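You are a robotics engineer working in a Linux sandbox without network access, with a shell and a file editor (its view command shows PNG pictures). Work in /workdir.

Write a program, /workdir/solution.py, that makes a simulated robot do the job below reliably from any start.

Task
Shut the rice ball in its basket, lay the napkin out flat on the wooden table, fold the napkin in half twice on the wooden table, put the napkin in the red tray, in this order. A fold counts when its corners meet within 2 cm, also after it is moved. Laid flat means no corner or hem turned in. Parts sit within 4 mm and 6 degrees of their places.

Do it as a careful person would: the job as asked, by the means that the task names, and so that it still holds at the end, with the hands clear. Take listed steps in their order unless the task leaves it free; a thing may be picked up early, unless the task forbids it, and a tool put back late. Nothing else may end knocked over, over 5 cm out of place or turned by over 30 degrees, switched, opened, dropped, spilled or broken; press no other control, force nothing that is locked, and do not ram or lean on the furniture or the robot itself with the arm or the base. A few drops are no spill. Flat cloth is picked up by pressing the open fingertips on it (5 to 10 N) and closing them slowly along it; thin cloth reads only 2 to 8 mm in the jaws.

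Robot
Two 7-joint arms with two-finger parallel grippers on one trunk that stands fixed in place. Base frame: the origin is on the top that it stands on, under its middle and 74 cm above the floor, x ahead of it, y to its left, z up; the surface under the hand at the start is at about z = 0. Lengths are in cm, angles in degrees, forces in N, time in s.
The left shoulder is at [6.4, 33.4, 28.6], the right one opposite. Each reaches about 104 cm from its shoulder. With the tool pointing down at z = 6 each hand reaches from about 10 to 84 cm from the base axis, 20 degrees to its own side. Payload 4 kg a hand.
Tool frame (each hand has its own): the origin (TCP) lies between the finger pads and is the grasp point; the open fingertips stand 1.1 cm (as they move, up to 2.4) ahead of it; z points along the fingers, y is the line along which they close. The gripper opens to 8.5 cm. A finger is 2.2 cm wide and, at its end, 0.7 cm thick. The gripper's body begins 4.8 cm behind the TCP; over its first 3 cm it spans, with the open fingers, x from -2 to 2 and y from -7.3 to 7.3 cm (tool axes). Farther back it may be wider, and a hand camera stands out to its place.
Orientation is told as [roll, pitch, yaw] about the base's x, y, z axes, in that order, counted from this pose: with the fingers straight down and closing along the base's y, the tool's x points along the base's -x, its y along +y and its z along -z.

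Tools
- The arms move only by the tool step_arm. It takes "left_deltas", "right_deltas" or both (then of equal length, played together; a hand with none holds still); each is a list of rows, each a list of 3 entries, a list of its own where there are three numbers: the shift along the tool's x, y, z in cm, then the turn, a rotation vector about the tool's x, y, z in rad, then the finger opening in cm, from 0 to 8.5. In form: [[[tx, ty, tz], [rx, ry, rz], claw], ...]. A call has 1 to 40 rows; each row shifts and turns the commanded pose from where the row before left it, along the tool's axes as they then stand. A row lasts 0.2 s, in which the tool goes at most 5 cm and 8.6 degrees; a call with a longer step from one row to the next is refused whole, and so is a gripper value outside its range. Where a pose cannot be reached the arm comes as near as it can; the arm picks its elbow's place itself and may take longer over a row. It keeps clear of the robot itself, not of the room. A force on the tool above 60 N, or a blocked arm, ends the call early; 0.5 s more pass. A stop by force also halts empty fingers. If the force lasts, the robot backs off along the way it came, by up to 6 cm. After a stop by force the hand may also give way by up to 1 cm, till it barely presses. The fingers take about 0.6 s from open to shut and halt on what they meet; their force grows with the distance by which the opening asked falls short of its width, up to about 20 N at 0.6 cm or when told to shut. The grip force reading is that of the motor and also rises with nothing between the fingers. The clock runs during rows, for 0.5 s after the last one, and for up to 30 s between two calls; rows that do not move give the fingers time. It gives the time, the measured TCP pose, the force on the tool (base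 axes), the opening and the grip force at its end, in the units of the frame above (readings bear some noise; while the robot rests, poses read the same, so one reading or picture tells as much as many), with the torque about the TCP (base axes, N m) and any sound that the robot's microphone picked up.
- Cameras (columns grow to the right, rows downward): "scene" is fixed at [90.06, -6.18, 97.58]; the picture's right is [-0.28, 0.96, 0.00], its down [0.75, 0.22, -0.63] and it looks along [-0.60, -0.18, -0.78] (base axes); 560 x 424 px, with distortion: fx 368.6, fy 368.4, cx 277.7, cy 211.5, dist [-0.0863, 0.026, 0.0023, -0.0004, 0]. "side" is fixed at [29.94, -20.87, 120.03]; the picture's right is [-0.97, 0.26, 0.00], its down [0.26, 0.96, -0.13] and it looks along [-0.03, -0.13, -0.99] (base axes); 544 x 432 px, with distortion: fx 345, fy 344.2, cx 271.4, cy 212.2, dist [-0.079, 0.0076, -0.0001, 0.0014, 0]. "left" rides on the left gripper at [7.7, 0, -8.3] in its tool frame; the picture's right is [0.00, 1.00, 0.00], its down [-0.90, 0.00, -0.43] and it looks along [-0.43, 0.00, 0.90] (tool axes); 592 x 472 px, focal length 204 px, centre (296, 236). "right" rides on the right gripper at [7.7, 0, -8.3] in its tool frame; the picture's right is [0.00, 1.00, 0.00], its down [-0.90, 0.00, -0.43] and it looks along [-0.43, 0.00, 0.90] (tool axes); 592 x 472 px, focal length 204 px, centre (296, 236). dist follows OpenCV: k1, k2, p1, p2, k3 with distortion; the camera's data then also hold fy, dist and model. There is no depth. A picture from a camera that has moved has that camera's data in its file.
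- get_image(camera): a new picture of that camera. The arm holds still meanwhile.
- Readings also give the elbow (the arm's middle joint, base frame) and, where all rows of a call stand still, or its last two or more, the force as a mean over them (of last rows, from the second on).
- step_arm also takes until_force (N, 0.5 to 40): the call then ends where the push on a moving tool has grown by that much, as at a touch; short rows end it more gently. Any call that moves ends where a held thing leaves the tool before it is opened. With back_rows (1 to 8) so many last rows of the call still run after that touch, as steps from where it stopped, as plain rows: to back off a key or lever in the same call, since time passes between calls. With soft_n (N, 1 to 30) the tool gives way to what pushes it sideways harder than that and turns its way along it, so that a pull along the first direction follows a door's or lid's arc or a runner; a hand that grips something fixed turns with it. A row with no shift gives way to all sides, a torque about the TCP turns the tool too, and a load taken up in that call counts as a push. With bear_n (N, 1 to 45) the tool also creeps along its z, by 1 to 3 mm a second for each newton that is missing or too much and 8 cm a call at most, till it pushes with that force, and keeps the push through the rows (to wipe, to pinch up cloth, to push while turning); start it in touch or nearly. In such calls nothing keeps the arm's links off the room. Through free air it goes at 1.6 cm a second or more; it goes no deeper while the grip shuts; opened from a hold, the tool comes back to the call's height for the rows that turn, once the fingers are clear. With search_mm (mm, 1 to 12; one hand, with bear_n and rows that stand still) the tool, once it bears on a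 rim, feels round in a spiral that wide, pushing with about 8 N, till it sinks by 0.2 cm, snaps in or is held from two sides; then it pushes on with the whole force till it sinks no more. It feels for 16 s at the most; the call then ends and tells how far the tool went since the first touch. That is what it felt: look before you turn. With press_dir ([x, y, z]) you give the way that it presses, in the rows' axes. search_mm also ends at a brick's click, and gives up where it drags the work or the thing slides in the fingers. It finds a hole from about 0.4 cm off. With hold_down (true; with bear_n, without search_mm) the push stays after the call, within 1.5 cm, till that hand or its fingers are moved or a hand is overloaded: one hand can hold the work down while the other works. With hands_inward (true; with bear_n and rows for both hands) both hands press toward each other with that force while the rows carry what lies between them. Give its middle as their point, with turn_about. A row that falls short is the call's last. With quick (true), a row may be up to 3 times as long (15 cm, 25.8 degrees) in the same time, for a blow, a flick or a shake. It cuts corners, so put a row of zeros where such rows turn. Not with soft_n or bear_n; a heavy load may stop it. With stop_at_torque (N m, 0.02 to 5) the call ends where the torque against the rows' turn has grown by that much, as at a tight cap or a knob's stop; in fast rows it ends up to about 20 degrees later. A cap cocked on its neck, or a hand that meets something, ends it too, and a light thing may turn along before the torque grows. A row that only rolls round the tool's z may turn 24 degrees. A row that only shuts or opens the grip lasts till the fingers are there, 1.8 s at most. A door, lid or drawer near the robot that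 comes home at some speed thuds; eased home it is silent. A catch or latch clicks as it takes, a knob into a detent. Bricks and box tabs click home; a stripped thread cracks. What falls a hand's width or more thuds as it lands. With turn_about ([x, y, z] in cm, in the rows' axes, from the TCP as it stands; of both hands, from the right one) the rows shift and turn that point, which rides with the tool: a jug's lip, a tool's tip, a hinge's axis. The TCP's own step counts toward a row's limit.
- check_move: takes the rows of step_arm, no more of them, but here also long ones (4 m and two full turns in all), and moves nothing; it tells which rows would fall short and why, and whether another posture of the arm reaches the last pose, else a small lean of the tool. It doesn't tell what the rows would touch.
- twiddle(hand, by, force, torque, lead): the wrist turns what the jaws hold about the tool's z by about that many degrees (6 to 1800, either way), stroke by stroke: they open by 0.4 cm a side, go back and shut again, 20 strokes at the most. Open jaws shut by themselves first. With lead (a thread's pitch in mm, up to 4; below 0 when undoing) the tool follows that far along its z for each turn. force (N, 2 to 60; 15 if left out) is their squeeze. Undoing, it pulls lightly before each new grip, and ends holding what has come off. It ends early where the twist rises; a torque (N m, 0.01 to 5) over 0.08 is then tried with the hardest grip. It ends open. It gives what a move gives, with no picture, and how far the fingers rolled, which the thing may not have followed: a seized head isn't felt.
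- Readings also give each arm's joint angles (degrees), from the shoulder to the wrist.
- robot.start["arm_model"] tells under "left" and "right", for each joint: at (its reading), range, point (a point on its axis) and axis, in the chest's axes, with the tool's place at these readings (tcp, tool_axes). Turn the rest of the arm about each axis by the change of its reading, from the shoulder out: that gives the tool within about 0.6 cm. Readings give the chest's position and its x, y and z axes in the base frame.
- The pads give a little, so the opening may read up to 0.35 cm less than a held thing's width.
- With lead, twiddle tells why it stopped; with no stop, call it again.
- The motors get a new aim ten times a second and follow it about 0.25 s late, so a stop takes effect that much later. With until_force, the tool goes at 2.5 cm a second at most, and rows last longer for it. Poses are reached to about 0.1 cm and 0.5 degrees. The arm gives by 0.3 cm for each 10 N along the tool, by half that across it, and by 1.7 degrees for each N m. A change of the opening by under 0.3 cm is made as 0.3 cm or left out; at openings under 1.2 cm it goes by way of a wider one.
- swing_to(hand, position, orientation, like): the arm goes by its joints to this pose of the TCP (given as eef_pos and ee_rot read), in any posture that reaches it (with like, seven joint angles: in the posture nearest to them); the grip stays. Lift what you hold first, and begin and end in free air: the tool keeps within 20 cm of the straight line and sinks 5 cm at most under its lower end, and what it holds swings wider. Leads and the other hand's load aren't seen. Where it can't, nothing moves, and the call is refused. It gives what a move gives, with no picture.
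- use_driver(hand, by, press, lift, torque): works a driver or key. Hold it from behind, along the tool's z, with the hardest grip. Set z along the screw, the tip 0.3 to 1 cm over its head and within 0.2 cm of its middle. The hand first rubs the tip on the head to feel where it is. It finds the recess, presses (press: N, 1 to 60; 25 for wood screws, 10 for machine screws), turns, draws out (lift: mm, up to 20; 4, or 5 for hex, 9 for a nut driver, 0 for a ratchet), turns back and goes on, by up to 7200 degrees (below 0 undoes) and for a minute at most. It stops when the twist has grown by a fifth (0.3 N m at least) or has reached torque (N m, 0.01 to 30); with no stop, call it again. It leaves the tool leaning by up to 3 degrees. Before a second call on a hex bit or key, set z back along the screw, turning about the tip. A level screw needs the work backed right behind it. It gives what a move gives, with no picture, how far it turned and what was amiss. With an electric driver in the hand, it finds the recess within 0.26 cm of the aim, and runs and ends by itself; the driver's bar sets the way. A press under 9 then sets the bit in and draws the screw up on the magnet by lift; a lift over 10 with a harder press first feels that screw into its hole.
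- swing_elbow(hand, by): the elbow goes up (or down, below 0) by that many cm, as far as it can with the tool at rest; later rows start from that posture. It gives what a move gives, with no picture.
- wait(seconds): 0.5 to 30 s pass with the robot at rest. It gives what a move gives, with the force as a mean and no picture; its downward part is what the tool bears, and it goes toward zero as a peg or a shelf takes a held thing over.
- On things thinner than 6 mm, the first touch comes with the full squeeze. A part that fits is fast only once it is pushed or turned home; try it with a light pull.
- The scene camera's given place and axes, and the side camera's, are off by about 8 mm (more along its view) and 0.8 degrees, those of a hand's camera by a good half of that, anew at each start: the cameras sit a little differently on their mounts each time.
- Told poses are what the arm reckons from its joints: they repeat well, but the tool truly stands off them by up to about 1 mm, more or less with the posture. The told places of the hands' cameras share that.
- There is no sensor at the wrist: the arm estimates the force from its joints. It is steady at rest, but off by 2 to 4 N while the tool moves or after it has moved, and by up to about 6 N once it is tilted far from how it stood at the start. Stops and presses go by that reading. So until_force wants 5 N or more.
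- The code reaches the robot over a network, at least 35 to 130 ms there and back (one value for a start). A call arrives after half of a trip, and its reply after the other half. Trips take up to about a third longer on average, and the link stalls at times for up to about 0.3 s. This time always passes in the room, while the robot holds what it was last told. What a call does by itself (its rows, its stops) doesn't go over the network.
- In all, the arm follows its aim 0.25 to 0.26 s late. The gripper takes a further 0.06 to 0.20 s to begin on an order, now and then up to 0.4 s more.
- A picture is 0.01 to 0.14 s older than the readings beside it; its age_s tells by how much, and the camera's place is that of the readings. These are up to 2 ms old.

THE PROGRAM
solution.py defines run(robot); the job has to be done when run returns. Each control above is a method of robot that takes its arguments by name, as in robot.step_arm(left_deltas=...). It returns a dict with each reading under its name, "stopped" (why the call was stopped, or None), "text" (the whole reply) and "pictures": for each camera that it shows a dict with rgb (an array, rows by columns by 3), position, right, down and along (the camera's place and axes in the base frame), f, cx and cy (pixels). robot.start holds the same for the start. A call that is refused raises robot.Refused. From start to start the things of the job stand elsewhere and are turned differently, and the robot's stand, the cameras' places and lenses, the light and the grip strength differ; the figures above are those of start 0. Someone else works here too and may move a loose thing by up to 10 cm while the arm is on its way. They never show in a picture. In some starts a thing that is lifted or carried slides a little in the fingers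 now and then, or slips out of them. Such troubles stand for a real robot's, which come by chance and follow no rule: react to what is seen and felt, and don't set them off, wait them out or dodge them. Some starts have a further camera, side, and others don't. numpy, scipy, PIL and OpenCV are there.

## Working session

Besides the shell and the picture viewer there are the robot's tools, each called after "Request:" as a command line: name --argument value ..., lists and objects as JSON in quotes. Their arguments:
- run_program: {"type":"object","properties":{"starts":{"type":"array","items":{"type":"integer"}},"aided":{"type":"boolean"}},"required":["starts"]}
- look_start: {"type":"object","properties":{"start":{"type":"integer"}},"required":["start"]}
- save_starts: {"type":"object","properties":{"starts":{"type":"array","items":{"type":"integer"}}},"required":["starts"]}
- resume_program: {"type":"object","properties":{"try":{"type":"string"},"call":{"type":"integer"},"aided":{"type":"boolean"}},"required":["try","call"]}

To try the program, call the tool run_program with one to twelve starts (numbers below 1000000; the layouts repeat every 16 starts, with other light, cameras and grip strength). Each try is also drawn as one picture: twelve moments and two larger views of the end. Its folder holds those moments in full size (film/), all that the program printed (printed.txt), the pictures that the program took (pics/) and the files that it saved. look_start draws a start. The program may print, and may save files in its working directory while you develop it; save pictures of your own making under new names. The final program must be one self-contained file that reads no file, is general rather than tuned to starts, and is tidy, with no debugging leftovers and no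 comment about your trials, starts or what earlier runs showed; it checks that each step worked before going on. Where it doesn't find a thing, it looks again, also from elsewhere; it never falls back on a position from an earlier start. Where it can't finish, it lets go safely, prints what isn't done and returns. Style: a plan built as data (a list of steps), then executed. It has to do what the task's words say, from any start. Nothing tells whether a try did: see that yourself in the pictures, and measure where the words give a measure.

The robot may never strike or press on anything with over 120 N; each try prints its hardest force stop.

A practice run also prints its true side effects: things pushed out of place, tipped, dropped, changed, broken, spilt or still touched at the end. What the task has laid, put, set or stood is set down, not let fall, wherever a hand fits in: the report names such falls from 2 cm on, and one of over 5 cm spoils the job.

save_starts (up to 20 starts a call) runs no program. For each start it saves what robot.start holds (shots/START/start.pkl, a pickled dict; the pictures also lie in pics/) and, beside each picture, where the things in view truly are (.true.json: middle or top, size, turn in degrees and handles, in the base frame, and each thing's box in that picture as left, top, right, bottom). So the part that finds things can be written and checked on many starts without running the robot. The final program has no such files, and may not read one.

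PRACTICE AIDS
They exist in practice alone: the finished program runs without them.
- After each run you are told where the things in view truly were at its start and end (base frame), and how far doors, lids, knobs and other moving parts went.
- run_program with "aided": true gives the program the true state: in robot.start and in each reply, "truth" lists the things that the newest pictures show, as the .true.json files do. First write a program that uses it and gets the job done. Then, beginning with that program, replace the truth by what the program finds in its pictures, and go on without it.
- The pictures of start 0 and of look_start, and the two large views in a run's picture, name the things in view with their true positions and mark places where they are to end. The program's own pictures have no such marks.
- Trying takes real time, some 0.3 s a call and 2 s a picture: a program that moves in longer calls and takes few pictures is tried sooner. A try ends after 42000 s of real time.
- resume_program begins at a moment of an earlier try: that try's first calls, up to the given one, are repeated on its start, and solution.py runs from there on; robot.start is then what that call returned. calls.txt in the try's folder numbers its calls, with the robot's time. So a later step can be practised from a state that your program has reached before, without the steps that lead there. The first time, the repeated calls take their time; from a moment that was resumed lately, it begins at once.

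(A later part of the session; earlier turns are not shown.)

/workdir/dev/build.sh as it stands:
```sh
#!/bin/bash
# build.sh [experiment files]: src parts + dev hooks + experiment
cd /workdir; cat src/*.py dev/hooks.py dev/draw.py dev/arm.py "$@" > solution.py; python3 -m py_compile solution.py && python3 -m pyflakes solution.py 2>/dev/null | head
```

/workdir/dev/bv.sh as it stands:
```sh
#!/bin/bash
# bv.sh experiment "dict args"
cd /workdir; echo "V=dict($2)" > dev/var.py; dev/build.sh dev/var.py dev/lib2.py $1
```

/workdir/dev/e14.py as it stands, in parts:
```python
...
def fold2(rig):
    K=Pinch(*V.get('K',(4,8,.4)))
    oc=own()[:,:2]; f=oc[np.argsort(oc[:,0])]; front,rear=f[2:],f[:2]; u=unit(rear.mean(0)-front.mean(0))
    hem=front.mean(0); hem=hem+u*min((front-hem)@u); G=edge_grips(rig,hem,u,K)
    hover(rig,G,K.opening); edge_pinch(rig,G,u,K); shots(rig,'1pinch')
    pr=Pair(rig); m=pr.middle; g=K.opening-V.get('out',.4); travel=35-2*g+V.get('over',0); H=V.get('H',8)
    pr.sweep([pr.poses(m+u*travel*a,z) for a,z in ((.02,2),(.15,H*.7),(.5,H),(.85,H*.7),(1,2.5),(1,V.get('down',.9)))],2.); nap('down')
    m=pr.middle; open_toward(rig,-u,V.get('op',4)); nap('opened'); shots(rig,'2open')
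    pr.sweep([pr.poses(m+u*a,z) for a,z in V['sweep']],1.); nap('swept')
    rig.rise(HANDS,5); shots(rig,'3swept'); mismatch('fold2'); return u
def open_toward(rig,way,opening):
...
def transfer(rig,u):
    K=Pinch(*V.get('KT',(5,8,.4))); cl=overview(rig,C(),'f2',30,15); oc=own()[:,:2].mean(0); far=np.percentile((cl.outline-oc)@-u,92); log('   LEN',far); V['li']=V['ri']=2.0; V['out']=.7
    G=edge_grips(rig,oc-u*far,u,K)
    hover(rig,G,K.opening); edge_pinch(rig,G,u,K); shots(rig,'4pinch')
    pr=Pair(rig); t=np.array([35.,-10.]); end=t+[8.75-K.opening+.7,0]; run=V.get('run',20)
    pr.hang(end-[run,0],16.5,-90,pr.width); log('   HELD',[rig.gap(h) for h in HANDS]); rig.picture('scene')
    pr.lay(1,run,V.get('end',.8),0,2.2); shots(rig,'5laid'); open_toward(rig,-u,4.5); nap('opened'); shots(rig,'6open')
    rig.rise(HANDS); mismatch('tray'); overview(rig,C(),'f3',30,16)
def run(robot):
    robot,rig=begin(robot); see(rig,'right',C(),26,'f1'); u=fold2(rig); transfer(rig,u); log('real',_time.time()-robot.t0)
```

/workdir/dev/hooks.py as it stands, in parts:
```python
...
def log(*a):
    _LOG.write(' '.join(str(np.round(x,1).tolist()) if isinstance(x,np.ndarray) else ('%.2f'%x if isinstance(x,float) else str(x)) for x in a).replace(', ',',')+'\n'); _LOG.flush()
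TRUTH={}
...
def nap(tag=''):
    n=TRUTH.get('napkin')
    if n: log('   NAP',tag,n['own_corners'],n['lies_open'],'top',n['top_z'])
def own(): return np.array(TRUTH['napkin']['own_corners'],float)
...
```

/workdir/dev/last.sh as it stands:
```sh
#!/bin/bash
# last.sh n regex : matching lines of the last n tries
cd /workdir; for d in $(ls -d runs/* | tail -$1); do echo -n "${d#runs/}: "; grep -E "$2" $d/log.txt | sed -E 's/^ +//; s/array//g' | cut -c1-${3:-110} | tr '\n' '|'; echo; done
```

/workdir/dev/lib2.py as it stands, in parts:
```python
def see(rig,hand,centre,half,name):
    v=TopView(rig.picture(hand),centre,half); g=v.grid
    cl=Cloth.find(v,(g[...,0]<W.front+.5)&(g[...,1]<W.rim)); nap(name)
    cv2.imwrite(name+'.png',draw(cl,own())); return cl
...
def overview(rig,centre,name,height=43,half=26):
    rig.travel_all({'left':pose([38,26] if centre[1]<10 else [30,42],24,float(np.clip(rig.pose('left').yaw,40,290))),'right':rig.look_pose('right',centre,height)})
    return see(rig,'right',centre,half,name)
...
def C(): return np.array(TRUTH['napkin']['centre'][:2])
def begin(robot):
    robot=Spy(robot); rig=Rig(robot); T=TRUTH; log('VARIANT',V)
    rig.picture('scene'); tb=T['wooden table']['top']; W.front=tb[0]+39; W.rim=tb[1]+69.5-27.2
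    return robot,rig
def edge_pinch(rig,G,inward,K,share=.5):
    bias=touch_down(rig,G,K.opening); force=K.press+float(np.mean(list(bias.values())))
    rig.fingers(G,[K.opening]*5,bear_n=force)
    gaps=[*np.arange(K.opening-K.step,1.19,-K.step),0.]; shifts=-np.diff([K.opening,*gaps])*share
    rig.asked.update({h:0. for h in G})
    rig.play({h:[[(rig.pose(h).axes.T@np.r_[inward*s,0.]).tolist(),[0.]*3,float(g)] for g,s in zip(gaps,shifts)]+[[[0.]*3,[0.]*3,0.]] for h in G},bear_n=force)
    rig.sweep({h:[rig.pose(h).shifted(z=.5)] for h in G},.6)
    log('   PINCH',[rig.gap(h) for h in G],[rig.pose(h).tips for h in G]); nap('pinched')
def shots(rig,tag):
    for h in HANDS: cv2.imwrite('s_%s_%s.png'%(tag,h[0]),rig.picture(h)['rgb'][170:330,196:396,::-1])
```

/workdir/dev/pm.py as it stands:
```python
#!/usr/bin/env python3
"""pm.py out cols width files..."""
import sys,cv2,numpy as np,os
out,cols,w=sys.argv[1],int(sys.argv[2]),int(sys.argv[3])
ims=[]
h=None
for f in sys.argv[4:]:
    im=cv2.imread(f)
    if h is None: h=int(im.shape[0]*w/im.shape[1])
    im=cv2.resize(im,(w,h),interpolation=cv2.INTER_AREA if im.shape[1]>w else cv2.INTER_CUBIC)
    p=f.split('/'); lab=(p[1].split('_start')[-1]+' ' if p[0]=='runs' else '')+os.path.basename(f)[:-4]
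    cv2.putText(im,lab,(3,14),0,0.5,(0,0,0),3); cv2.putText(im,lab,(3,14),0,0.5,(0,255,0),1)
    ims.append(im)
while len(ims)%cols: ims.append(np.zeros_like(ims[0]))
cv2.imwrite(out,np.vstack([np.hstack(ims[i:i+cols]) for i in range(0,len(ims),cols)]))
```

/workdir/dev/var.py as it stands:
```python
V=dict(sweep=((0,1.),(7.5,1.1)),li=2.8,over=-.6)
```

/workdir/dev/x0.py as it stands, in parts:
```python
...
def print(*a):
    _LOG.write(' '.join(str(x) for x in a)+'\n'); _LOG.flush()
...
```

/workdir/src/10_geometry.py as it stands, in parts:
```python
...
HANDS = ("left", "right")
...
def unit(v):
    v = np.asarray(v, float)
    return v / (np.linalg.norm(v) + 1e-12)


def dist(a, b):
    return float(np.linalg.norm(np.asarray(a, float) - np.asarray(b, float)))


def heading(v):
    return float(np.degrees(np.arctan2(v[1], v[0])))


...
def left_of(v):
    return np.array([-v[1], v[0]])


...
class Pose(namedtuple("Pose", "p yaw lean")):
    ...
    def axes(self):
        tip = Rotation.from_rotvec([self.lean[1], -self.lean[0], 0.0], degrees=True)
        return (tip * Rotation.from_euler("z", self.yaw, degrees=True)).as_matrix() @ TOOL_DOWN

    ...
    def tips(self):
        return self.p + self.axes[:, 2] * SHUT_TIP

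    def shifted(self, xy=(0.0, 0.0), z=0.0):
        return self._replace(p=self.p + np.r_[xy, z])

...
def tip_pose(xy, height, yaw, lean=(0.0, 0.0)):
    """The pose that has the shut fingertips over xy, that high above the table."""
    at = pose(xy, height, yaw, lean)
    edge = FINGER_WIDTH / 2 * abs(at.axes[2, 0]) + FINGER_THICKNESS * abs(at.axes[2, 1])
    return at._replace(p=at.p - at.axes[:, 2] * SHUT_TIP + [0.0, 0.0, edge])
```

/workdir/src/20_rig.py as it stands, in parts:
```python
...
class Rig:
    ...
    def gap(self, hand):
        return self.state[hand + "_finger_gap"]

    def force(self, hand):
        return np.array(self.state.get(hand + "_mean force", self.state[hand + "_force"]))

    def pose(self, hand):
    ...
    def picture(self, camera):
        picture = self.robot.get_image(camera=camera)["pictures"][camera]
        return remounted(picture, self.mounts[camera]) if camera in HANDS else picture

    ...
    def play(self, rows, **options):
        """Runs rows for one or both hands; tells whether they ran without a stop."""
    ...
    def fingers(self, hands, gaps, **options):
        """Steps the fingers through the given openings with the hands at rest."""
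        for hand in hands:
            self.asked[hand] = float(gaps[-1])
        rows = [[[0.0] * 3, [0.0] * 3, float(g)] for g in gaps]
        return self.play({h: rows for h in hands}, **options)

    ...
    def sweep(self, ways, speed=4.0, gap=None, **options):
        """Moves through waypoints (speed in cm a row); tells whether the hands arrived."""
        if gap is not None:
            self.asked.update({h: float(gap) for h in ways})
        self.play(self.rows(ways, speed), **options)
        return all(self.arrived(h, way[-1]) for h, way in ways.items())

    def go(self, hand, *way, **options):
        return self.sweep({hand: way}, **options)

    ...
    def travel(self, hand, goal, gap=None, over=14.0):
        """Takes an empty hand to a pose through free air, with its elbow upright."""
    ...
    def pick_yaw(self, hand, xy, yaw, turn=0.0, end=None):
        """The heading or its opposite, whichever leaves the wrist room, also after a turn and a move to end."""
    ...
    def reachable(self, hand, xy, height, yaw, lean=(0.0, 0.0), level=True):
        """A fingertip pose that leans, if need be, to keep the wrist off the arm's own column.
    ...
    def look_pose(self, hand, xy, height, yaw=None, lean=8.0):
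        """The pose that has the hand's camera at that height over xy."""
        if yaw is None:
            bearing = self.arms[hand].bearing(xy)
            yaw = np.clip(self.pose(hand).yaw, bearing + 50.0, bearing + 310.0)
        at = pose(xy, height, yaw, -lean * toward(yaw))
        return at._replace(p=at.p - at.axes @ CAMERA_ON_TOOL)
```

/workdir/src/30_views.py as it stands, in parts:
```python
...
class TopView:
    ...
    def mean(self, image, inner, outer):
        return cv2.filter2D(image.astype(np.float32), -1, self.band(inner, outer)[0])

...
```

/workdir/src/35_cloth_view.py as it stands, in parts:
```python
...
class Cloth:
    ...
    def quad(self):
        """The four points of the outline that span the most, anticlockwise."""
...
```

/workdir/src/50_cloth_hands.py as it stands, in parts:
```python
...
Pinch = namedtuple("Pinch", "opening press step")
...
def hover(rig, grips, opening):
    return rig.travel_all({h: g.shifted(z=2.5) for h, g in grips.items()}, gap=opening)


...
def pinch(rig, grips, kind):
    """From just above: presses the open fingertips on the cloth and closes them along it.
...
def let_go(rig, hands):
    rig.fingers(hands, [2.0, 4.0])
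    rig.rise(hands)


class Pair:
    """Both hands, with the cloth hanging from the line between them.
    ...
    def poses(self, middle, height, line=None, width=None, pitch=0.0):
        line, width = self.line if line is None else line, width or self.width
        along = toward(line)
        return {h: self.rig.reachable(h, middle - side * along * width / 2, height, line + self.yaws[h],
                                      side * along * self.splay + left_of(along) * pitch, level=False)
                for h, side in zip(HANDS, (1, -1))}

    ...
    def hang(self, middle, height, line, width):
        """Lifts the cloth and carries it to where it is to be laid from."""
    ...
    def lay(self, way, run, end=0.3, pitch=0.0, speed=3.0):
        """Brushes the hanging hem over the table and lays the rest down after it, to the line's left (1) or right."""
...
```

View /workdir/v/a.png

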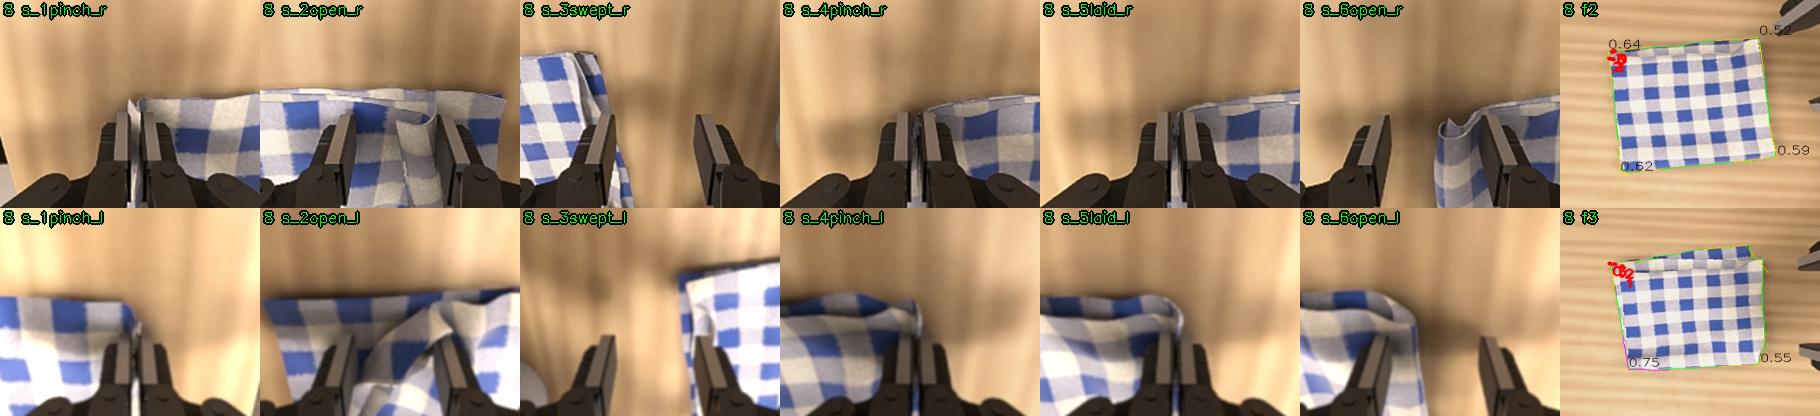

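```bash
cd /workdir; for s in 8 5 0 4; do echo "== $s"; grep -E "NAP (pinched|hung|laid|spread|o[0-9])|PINCH|AGAIN" runs/008_start$s/log.txt | sed -E 's/^ +//; s/bias.*//' | cut -c1-100 | awk '/NAP o/{n++} {a[NR]=$0} /NAP o/{last=NR} END{for(i=last-4;i<=last;i++)print a[i]}'; done; grep -E "NAP" runs/014_start8/log.txt | cut -c1-110 | awk 'NR%3==1'
```

```text
== 8
NAP pinched [[35.2,-9.0,0.1],[22.2,17.9,0.4],[48.7,-5.1,0.0],[28.6,-23.0,0.2]] 0.61 top 2.90
NAP hung [[18.4,12.6,1.1],[15.2,11.2,30.5],[15.4,-17.1,30.6],[15.7,-18.5,1.5]] 0.18 top 33.30
NAP laid [[15.9,13.5,0.9],[48.3,14.5,0.1],[48.2,-20.3,0.2],[17.1,-21.0,0.9]] 0.92 top 2.30
NAP spread [[17.1,13.8,0.8],[52.0,14.5,0.1],[52.5,-19.8,0.1],[17.7,-20.7,0.9]] 0.96 top 1.10
NAP o0 [[17.1,13.8,0.9],[52.0,14.5,0.2],[52.3,-19.9,0.1],[17.7,-20.7,0.9]] 0.96 top 1.00
== 5
NAP pinched [[40.7,0.5,0.8],[49.4,21.2,2.4],[27.9,-3.7,0.0],[41.3,-20.9,0.3]] 0.60 top 3.00
NAP hung [[54.9,14.7,0.8],[53.3,13.8,33.0],[55.2,-16.2,30.6],[60.7,-18.6,1.4]] 0.15 top 33.50
NAP laid [[53.5,16.6,0.1],[21.9,15.9,2.8],[22.7,-17.3,0.1],[55.2,-18.7,0.1]] 0.87 top 3.00
NAP spread [[53.6,15.9,0.1],[18.5,15.9,0.1],[18.5,-17.1,0.1],[53.9,-19.3,0.1]] 0.94 top 1.00
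NAP o0 [[53.6,15.8,0.1],[18.6,16.1,0.1],[18.5,-17.1,0.1],[53.9,-19.3,0.1]] 0.94 top 0.90
== 0
NAP pinched [[53.1,14.0,0.0],[22.7,16.5,0.1],[21.0,-18.8,0.7],[51.7,-20.1,0.1]] 0.90 top 1.70
NAP hung [[15.5,15.7,29.4],[14.4,16.0,2.2],[13.7,-19.1,2.8],[15.9,-18.8,30.4]] 0.08 top 33.40
NAP laid [[47.0,15.7,0.0],[17.6,16.4,0.2],[17.6,-19.0,0.7],[48.8,-18.6,0.1]] 0.90 top 2.40
NAP spread [[53.4,15.9,0.0],[20.6,18.4,0.2],[18.5,-17.0,0.6],[53.3,-18.8,0.2]] 0.99 top 0.90
NAP o2 [[53.8,16.0,0.1],[20.6,18.4,0.2],[18.5,-17.0,0.6],[53.2,-18.8,0.2]] 0.98 top 1.20
== 4
NAP pinched [[22.6,16.5,0.0],[52.6,13.5,1.1],[50.4,-19.3,0.2],[19.4,-17.9,0.1]] 0.87 top 2.10
NAP hung [[55.2,13.5,30.5],[59.3,12.1,1.1],[59.3,-21.6,3.1],[55.2,-19.0,30.5]] 0.19 top 33.60
NAP laid [[23.0,13.7,0.1],[53.5,13.0,1.9],[53.7,-20.9,0.1],[22.3,-18.9,0.1]] 0.92 top 2.50
NAP spread [[19.2,14.4,0.4],[53.2,12.2,1.9],[51.8,-21.7,0.1],[17.2,-19.6,0.1]] 0.98 top 1.90
NAP o1 [[19.4,14.7,0.4],[53.2,12.1,1.9],[51.7,-21.7,0.1],[17.1,-19.5,0.1]] 0.97 top 1.90
   NAP o00 [[17.1,13.8,0.9],[52.0,14.5,0.2],[52.3,-19.9,0.1],[17.7,-20.7,0.9]] 0.96 top 1.00
   NAP pinched [[16.9,14.9,0.9],[52.1,16.0,0.3],[52.6,-11.3,0.1],[17.5,-12.0,1.0]] 0.77 top 3.20
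   NAP o03 [[17.1,19.3,0.8],[51.4,20.7,0.3],[53.3,-14.3,0.1],[18.6,-15.5,0.9]] 0.97 top 1.30
   NAP pinched [[16.8,12.6,0.8],[52.1,14.7,0.3],[53.5,-14.3,0.1],[18.3,-15.7,0.9]] 0.82 top 3.00
   NAP o06 [[16.0,15.2,0.8],[51.1,17.8,0.4],[53.2,-17.5,0.1],[18.6,-19.5,0.8]] 0.99 top 0.90
   NAP pinched [[16.5,6.7,0.8],[51.6,9.8,0.2],[54.4,-17.2,0.1],[19.3,-21.1,0.9]] 0.79 top 2.90
   NAP o09 [[16.4,9.7,0.8],[51.1,13.7,0.3],[55.0,-21.4,0.1],[20.5,-24.8,0.9]] 0.99 top 1.00
   NAP pinched [[15.2,9.5,0.7],[50.3,14.9,0.4],[54.3,-14.7,0.1],[19.3,-18.6,0.9]] 0.84 top 3.00
   NAP o12 [[14.3,10.8,0.7],[48.7,17.3,0.3],[55.1,-17.5,0.1],[20.8,-23.4,0.9]] 0.99 top 0.90
   NAP pinched [[14.1,10.7,0.7],[48.7,18.2,0.2],[54.9,-7.9,0.1],[20.4,-15.8,1.0]] 0.78 top 3.10
   NAP o15 [[12.1,14.8,0.7],[45.8,20.0,1.5],[54.5,-11.0,0.1],[20.5,-18.8,0.9]] 0.97 top 2.20
   NAP pinched [[14.5,7.9,0.7],[48.6,16.8,0.5],[56.4,-10.6,0.1],[22.2,-19.4,0.9]] 0.82 top 3.00
```

```bash
cd /workdir; ls runs/014_start8/*.png | tr '\n' ' ' | sed 's#runs/014_start8/##g' | cut -c1-900; python3 - <<'E'
import cv2,numpy as np
a=cv2.imread('runs/015_start8/p002_right.png'); b=cv2.imread('runs/026_start8/p023_right.png') 
import glob
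fs=sorted(glob.glob('runs/026_start8/p0*_right.png')); print(fs)
E
```

```text
film.png o00.png o01.png o02.png o03.png o04.png o05.png o06.png o07.png o08.png o09.png o10.png o11.png o12.png o13.png o14.png o15.png o16.png o17.png p001_scene.png p002_right.png p004_left.png p005_right.png p009_left.png p010_right.png p018_right.png p020_left.png p021_right.png p025_left.png p026_right.png p037_right.png p039_left.png p040_right.png p046_left.png p047_right.png p051_left.png p052_right.png p060_right.png p062_left.png p063_right.png p067_left.png p068_right.png p076_right.png p078_left.png p079_right.png p083_left.png p084_right.png p092_right.png p094_left.png p095_right.png p099_left.png p100_right.png p108_right.png p110_left.png p111_right.png p115_left.png p116_right.png p127_right.png p129_left.png p130_right.png p134_left.png p135_right.png p143_right.png p145_left.png p146_right.png p152_left.png p153_right.png p157_left.png p158_right.png p166_right.png p1
['runs/026_start8/p002_right.png', 'runs/026_start8/p011_right.png', 'runs/026_start8/p015_right.png', 'runs/026_start8/p019_right.png', 'runs/026_start8/p021_right.png', 'runs/026_start8/p028_right.png', 'runs/026_start8/p033_right.png', 'runs/026_start8/p036_right.png', 'runs/026_start8/p039_right.png'][ WARN:0@0.024] global loadsave.cpp:275 findDecoder imread_('runs/026_start8/p023_right.png'): can't open/read file: check file path/integrity
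```

```bash
cd /workdir; python3 - <<'E'
import cv2,numpy as np
def crop(f,x0,y0,x1,y1,w=600):
    a=cv2.imread(f)[y0:y1,x0:x1]; return cv2.resize(a,(w,450),interpolation=cv2.INTER_CUBIC)
r='runs/026_start8/'
im=np.hstack([crop(r+'p019_right.png',156,150,356,300),crop(r+'p021_right.png',176,40,416,220),crop('runs/014_start8/o06.png',40,60,520,420)])
cv2.imwrite('v/a.png',im)
E
```

```text
(no output)
```

View /workdir/v/a.png

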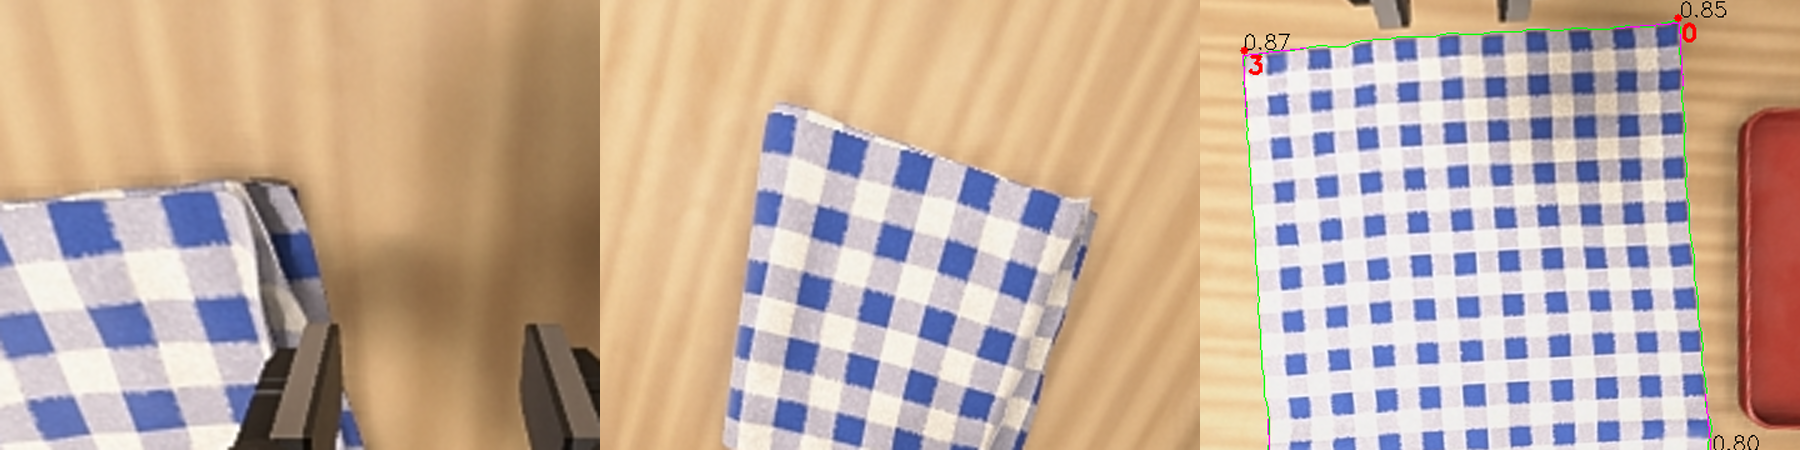

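```bash
cd /workdir
python3 - <<'E'
s=open('dev/e14.py').read()
s=s.replace("""    pr.sweep([pr.poses(m+u*a,z) for a,z in V['sweep']],1.); nap('swept')
""","""    op=V.get('op',4); pr.sweep([pr.poses(m+u*(op/2+V.get('pat',3.)),V.get('zs',1.2))],1.); nap('swept')
    rig.fingers(HANDS,[op]*4,bear_n=V.get('pn',5)+float(np.clip(np.mean([rig.force(h)[2] for h in HANDS]),-2,5))); nap('patted'); log('   Z',[rig.pose(h).tips[2] for h in HANDS])
""")
s=s.replace("u=fold2(rig); transfer(rig,u);","u=fold2(rig); overview(rig,C(),'f2',30,15);")
open('dev/e14.py','w').write(s)
E
dev/bv.sh dev/e14.py "li=1.8,over=0"
```

```text
(no output)
```

Request:
resume_program --try "015_start8" --call 76 --aided true

```text
start 8: the program ran to its end; ended at 202 s after 22 calls; force stops 0; side effects: rice tray was pushed out of place; picture: runs/027_start8/film.png
truly, at the start (base frame, cm): rice basket middle [43.1, -49.0, 4.0], turned 123.0 degrees; sticky rice ball middle [48.7, -63.7, 3.2], turned 20.0 degrees; woven lid middle [40.3, -83.8, 3.6], turned 51.0 degrees; napkin middle [21.2, -77.9, 1.6], its own corners [[25.7, -77.8, 0.1], [26.7, -87.9, 1.8], [17.1, -89.8, 0.1], [12.7, -62.8, 0.3]], 36% lying open; wooden table top [16.5, -22.5, 0.0], turned -90.0 degrees; rice tray top [35.8, 3.7, 0.4], turned 58.0 degrees; red tray middle [35.8, 3.7, 1.0], turned 58.0 degrees; rice board middle [43.3, -70.4, 0.5], turned 82.0 degrees
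truly, at the end (base frame, cm): rice basket middle [43.1, -49.0, 4.0], turned 123.0 degrees; sticky rice ball middle [48.7, -63.7, 3.2], turned 20.0 degrees; woven lid middle [40.3, -83.8, 3.6], turned 51.0 degrees; napkin middle [26.0, 2.4, 0.3], its own corners [[17.1, -5.5, 0.1], [18.2, -4.6, 1.6], [17.2, -5.1, 0.9], [17.2, -5.7, 0.7]], 26% lying open; wooden table top [16.5, -22.5, 0.0], turned -90.0 degrees; rice tray top [35.7, 32.5, 0.4], turned 90.0 degrees; red tray middle [35.7, 32.5, 1.0], turned 90.0 degrees
```

```bash
cd /workdir; dev/last.sh 1 "VARIANT|PINCH|NAP|MISS|!!|HELD|LEN| Z " 100; d=$(ls -d runs/* | tail -1); python3 dev/pm.py v/a.png 7 260 $d/s_*_r.png $d/s_*_l.png $d/f2.png; tail -2 $d/calls.txt
```

```text
027_start8: VARIANT {'li': 1.8,'over': 0}|NAP f1 [[17.1,-5.7,0.1],[52.7,-6.2,0.1],[52.1,-6.7,0.1],[17.2,-5.8,0.9]] 0.50 top 1.40|PINCH [0.99,0.71] [([49.43572488, 9.14008955, 0.11000373]),([49.21336259,-4.66461876, 0.13016792])]|NAP pinched [[17.3,-5.7,0.1],[49.3,-6.0,0.0],[49.7,-6.2,1.6],[17.5,-5.8,0.9]] 0.47 top 1.90|NAP down [[17.1,-5.3,0.1],[21.4,-5.5,0.6],[21.4,-4.9,2.4],[17.4,-5.4,1.1]] 0.26 top 2.60|NAP opened [[17.1,-5.4,0.1],[23.1,-4.4,2.2],[23.0,-5.0,3.3],[17.3,-5.4,1.1]] 0.26 top 3.30|NAP swept [[17.1,-5.5,0.1],[18.0,-4.5,1.5],[17.2,-5.1,1.0],[17.2,-5.7,0.9]] 0.26 top 1.70|NAP patted [[17.1,-5.5,0.1],[17.9,-4.6,0.7],[17.1,-5.2,0.4],[17.2,-5.8,0.4]] 0.26 top 1.70|Z [np.float64(0.8500186577781146),np.float64(0.4700074631192006)]|MISS fold2 [0.6,0.6,0.9,1.3,1.7,2.1] top 1.70|NAP f2 [[17.1,-5.5,0.1],[18.2,-4.6,1.6],[17.2,-5.1,0.9],[17.2,-5.7,0.7]] 0.26 top 1.70|
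97 201.6 s step_arm
98 201.7 s get_image
```

View /workdir/v/a.png

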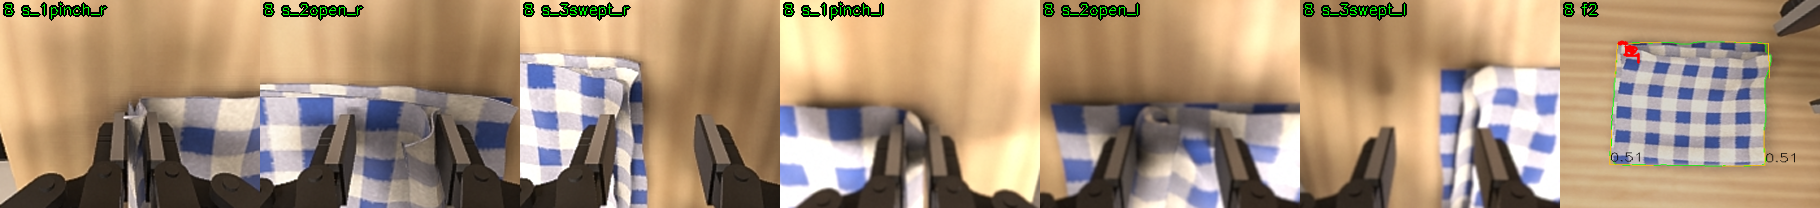

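```bash
cd /workdir
cat > dev/e15.py <<'E'
def rel(tag):
    oc=own(); log('   REL',tag,np.round(oc-oc[0],1)[1:],'max %.1f'%max(dist(a,b) for a in oc for b in oc),'top',TRUTH['napkin']['top_z'])
def shift_close(rig,G,u,K,**o):
    gaps=[*np.arange(K.opening-K.step,1.19,-K.step),0.]; shifts=-np.diff([K.opening,*gaps])*V.get('share',.5); rig.asked.update({h:0. for h in G})
    rig.play({h:[[(rig.pose(h).axes.T@np.r_[u*s,0.]).tolist(),[0.]*3,float(g)] for g,s in zip(gaps,shifts)]+[[[0.]*3,[0.]*3,0.]] for h in G},**o)
def run(robot):
    robot,rig=begin(robot); cl=see(rig,'right',C(),15,'f2'); Q=cl.quad(); rel('start'); K=Pinch(*V['K'])
    o=np.argsort(Q[:,0]); b,a=sorted(Q[o[2:]],key=lambda p:p[1]); e=unit(b-a); u=-left_of(e); log('   Q',a,b)
    if V['T']=='corner':
        d=unit(e+u); g=rig.reachable('right',a+d*V['in'],0,rig.pick_yaw('right',a,heading(d)+V['ang'],-45)); G={'right':g}
        rig.travel('left',rig.look_pose('left',[36,25],30,270)); hover(rig,G,K.opening); pinch(rig,G,K); rel('pinched'); y=g.yaw-45; H=V['H']
        rig.go('right',g.shifted(z=4),tip_pose([26,3],H*.7,g.yaw-20),tip_pose([17,-3],H,y),speed=3); rel('hung'); rig.picture('scene'); rig.picture('left')
        rig.go('right',tip_pose([23,-3],H-3,y),tip_pose([45,-3],2.5,y),tip_pose([47,-3],.8,y),speed=2.2); rel('laid'); let_go(rig,['right'])
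    else:
        G={h:rig.reachable(h,p+e*k*2.0+u*V['in'],0,heading(e*k)) for h,p,k in (('left',a,1),('right',b,-1))}; hover(rig,G,K.opening)
        if V['T']=='loop':
            rig.sweep({h:[g.shifted(z=V['z']-1.3*(K.opening/8.5)**3)] for h,g in G.items()},2.); shots(rig,'0down'); shift_close(rig,G,u,K); log('   PINCH',[rig.gap(h) for h in HANDS])
        else: edge_pinch(rig,G,u,K,V.get('share',.5))
        rel('pinched'); shots(rig,'1pinch'); pr=Pair(rig)
        pr.hang(np.array([19.,-3]),17.5,-90,pr.width); rel('hung'); log('   HELD',[rig.gap(h) for h in HANDS]); rig.picture('scene')
        pr.lay(1,21,.6,0,2.2); rel('laid'); shots(rig,'2laid'); let_go(rig,HANDS)
    overview(rig,C(),'f3',30,16); rel('end')
E
dev/bv.sh dev/e15.py "T='corner',K=(5,8,.5),H=24,ang=90,**{'in':4}"
```

```text
(no output)
```

Request:
resume_program --try "027_start8" --call 98 --aided true

```text
start 8: the program ran to its end; ended at 236 s after 17 calls; force stops 0; side effects: rice tray was pushed out of place; picture: runs/028_start8/film.png
truly, at the start (base frame, cm): rice basket middle [43.1, -49.0, 4.0], turned 123.0 degrees; sticky rice ball middle [48.7, -63.7, 3.2], turned 20.0 degrees; woven lid middle [40.3, -83.8, 3.6], turned 51.0 degrees; napkin middle [21.2, -77.9, 1.6], its own corners [[25.7, -77.8, 0.1], [26.7, -87.9, 1.8], [17.1, -89.8, 0.1], [12.7, -62.8, 0.3]], 36% lying open; wooden table top [16.5, -22.5, 0.0], turned -90.0 degrees; rice tray top [35.8, 3.7, 0.4], turned 58.0 degrees; red tray middle [35.8, 3.7, 1.0], turned 58.0 degrees; rice board middle [43.3, -70.4, 0.5], turned 82.0 degrees
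truly, at the end (base frame, cm): rice basket middle [43.1, -49.0, 4.0], turned 123.0 degrees; sticky rice ball middle [48.7, -63.7, 3.2], turned 20.0 degrees; woven lid middle [40.3, -83.8, 3.6], turned 51.0 degrees; napkin middle [36.9, -2.5, 0.9], its own corners [[26.8, 0.3, 0.5], [29.8, -2.5, 1.4], [29.4, 5.0, 0.7], [26.5, 0.6, 0.1]], 31% lying open; wooden table top [16.5, -22.5, 0.0], turned -90.0 degrees; rice tray top [35.7, 32.5, 0.4], turned 90.0 degrees; red tray middle [35.7, 32.5, 1.0], turned 90.0 degrees
```

```bash
cd /workdir; dev/bv.sh dev/e15.py "T='loop',K=(4.5,8,.5),z=.5,share=0,**{'in':1.3}"
```

```text
(no output)
```

Request:
resume_program --try "027_start8" --call 98 --aided true

```text
start 8: the program ran to its end; ended at 234 s after 18 calls; force stops 0; side effects: rice tray was pushed out of place; picture: runs/029_start8/film.png
truly, at the start (base frame, cm): rice basket middle [43.1, -49.0, 4.0], turned 123.0 degrees; sticky rice ball middle [48.7, -63.7, 3.2], turned 20.0 degrees; woven lid middle [40.3, -83.8, 3.6], turned 51.0 degrees; napkin middle [21.2, -77.9, 1.6], its own corners [[25.7, -77.8, 0.1], [26.7, -87.9, 1.8], [17.1, -89.8, 0.1], [12.7, -62.8, 0.3]], 36% lying open; wooden table top [16.5, -22.5, 0.0], turned -90.0 degrees; rice tray top [35.8, 3.7, 0.4], turned 58.0 degrees; red tray middle [35.8, 3.7, 1.0], turned 58.0 degrees; rice board middle [43.3, -70.4, 0.5], turned 82.0 degrees
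truly, at the end (base frame, cm): rice basket middle [43.1, -49.0, 4.0], turned 123.0 degrees; sticky rice ball middle [48.7, -63.7, 3.2], turned 20.0 degrees; woven lid middle [40.3, -83.8, 3.6], turned 51.0 degrees; napkin middle [31.4, -1.8, 0.5], its own corners [[22.1, -10.5, 0.1], [25.9, -11.0, 1.9], [20.8, -4.1, 1.0], [20.0, -7.4, 0.9]], 29% lying open; wooden table top [16.5, -22.5, 0.0], turned -90.0 degrees; rice tray top [35.7, 32.5, 0.4], turned 90.0 degrees; red tray middle [35.7, 32.5, 1.0], turned 90.0 degrees
```

```bash
cd /workdir; dev/bv.sh dev/e15.py "T='press',K=(6.8,9,.5),share=0,**{'in':3.0}"
```

```text
(no output)
```

Request:
resume_program --try "027_start8" --call 98 --aided true

```text
start 8: the program ran to its end; ended at 231 s after 18 calls; force stops 0; side effects: rice tray was pushed out of place; picture: runs/030_start8/film.png
truly, at the start (base frame, cm): rice basket middle [43.1, -49.0, 4.0], turned 123.0 degrees; sticky rice ball middle [48.7, -63.7, 3.2], turned 20.0 degrees; woven lid middle [40.3, -83.8, 3.6], turned 51.0 degrees; napkin middle [21.2, -77.9, 1.6], its own corners [[25.7, -77.8, 0.1], [26.7, -87.9, 1.8], [17.1, -89.8, 0.1], [12.7, -62.8, 0.3]], 36% lying open; wooden table top [16.5, -22.5, 0.0], turned -90.0 degrees; rice tray top [35.8, 3.7, 0.4], turned 58.0 degrees; red tray middle [35.8, 3.7, 1.0], turned 58.0 degrees; rice board middle [43.3, -70.4, 0.5], turned 82.0 degrees
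truly, at the end (base frame, cm): rice basket middle [43.1, -49.0, 4.0], turned 123.0 degrees; sticky rice ball middle [48.7, -63.7, 3.2], turned 20.0 degrees; woven lid middle [40.3, -83.8, 3.6], turned 51.0 degrees; napkin middle [35.9, -2.8, 0.6], its own corners [[28.4, -12.2, 0.1], [29.7, -10.3, 1.5], [28.1, -10.1, 1.0], [28.2, -11.8, 1.1]], 24% lying open; wooden table top [16.5, -22.5, 0.0], turned -90.0 degrees; rice tray top [35.7, 32.5, 0.4], turned 90.0 degrees; red tray middle [35.7, 32.5, 1.0], turned 90.0 degrees
```

```bash
cd /workdir; dev/last.sh 3 "VARIANT|PINCH|REL|!!|HELD" 90; set -- $(ls -d runs/* | tail -3); python3 dev/pm.py v/a.png 5 340 $(ls $1/p0*scene.png | tail -1) $1/f3.png $2/s_{0down_r,1pinch_r,1pinch_l}.png $2/f3.png $3/s_1pinch_{r,l}.png $(ls $3/p0*scene.png | tail -1) $3/f3.png
```

```text
028_start8: VARIANT {'T': 'corner','K': (5,8,0.5),'H': 24,'ang': 90,'in': 4}|REL start [[1.1,0.9,1.5],[0.1,0.4,0.8],[0.1,-0.2,0.6]] max 2.1 top 1.70|PINCH [0.21] bias [2.6]|REL pinched [[2.2,2.0,1.3],[0.2,0.9,0.8],[0.2,-0.1,1.0]] max 3.2 top 2.40|REL hung [[-7.0,0.6,5.7],[1.8,6.4,1.8],[1.8,4.4,-2.1]] max 12.4 top 25.80|REL laid [[3.3,-3.1,1.2],[2.6,4.7,0.1],[-0.3,0.3,-0.5]] max 7.9 top 3.50|REL end [[3.0,-2.8,0.9],[2.6,4.7,0.2],[-0.3,0.3,-0.4]] max 7.5 top 3.70|
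029_start8: VARIANT {'T': 'loop','K': (4.5,8,0.5),'z': 0.5,'share': 0,'in': 1.3}|REL start [[1.1,0.9,1.5],[0.1,0.4,0.8],[0.1,-0.2,0.6]] max 2.1 top 1.70|PINCH [0.39,0.21]|REL pinched [[2.2,0.3,1.7],[0.0,0.7,0.8],[0.1,-0.3,0.6]] max 2.8 top 1.80|REL hung [[-1.7,-1.1,3.3],[-1.2,4.5,0.0],[-1.2,2.4,0.2]] max 6.5 top 18.60|HELD [0.37,0.21]|REL laid [[3.8,-0.4,1.8],[-1.2,6.4,0.9],[-2.0,3.2,0.8]] max 8.5 top 3.10|REL end [[3.8,-0.5,1.8],[-1.3,6.4,0.9],[-2.1,3.1,0.8]] max 8.6 top 3.20|
030_start8: VARIANT {'T': 'press','K': (6.8,9,0.5),'share': 0,'in': 3.0}|REL start [[1.1,0.9,1.5],[0.1,0.4,0.8],[0.1,-0.2,0.6]] max 2.1 top 1.70|PINCH [0.39,0.85] [([31.61, 8.92, 0.33]),([31.43146288,-4.33569415, 0.29001866])]|REL pinched [[1.4,0.9,1.6],[-0.1,0.8,1.0],[0.0,-0.1,0.6]] max 2.3 top 3.40|REL hung [[-2.5,0.9,2.5],[-1.8,1.1,0.6],[-1.8,-0.2,0.6]] max 3.6 top 20.60|HELD [0.39,0.85]|REL laid [[1.4,1.8,1.5],[-0.3,1.9,1.0],[-0.1,0.3,1.1]] max 2.7 top 3.60|REL end [[1.3,1.9,1.4],[-0.3,2.1,0.9],[-0.2,0.4,1.0]] max 2.7 top 2.90|
```

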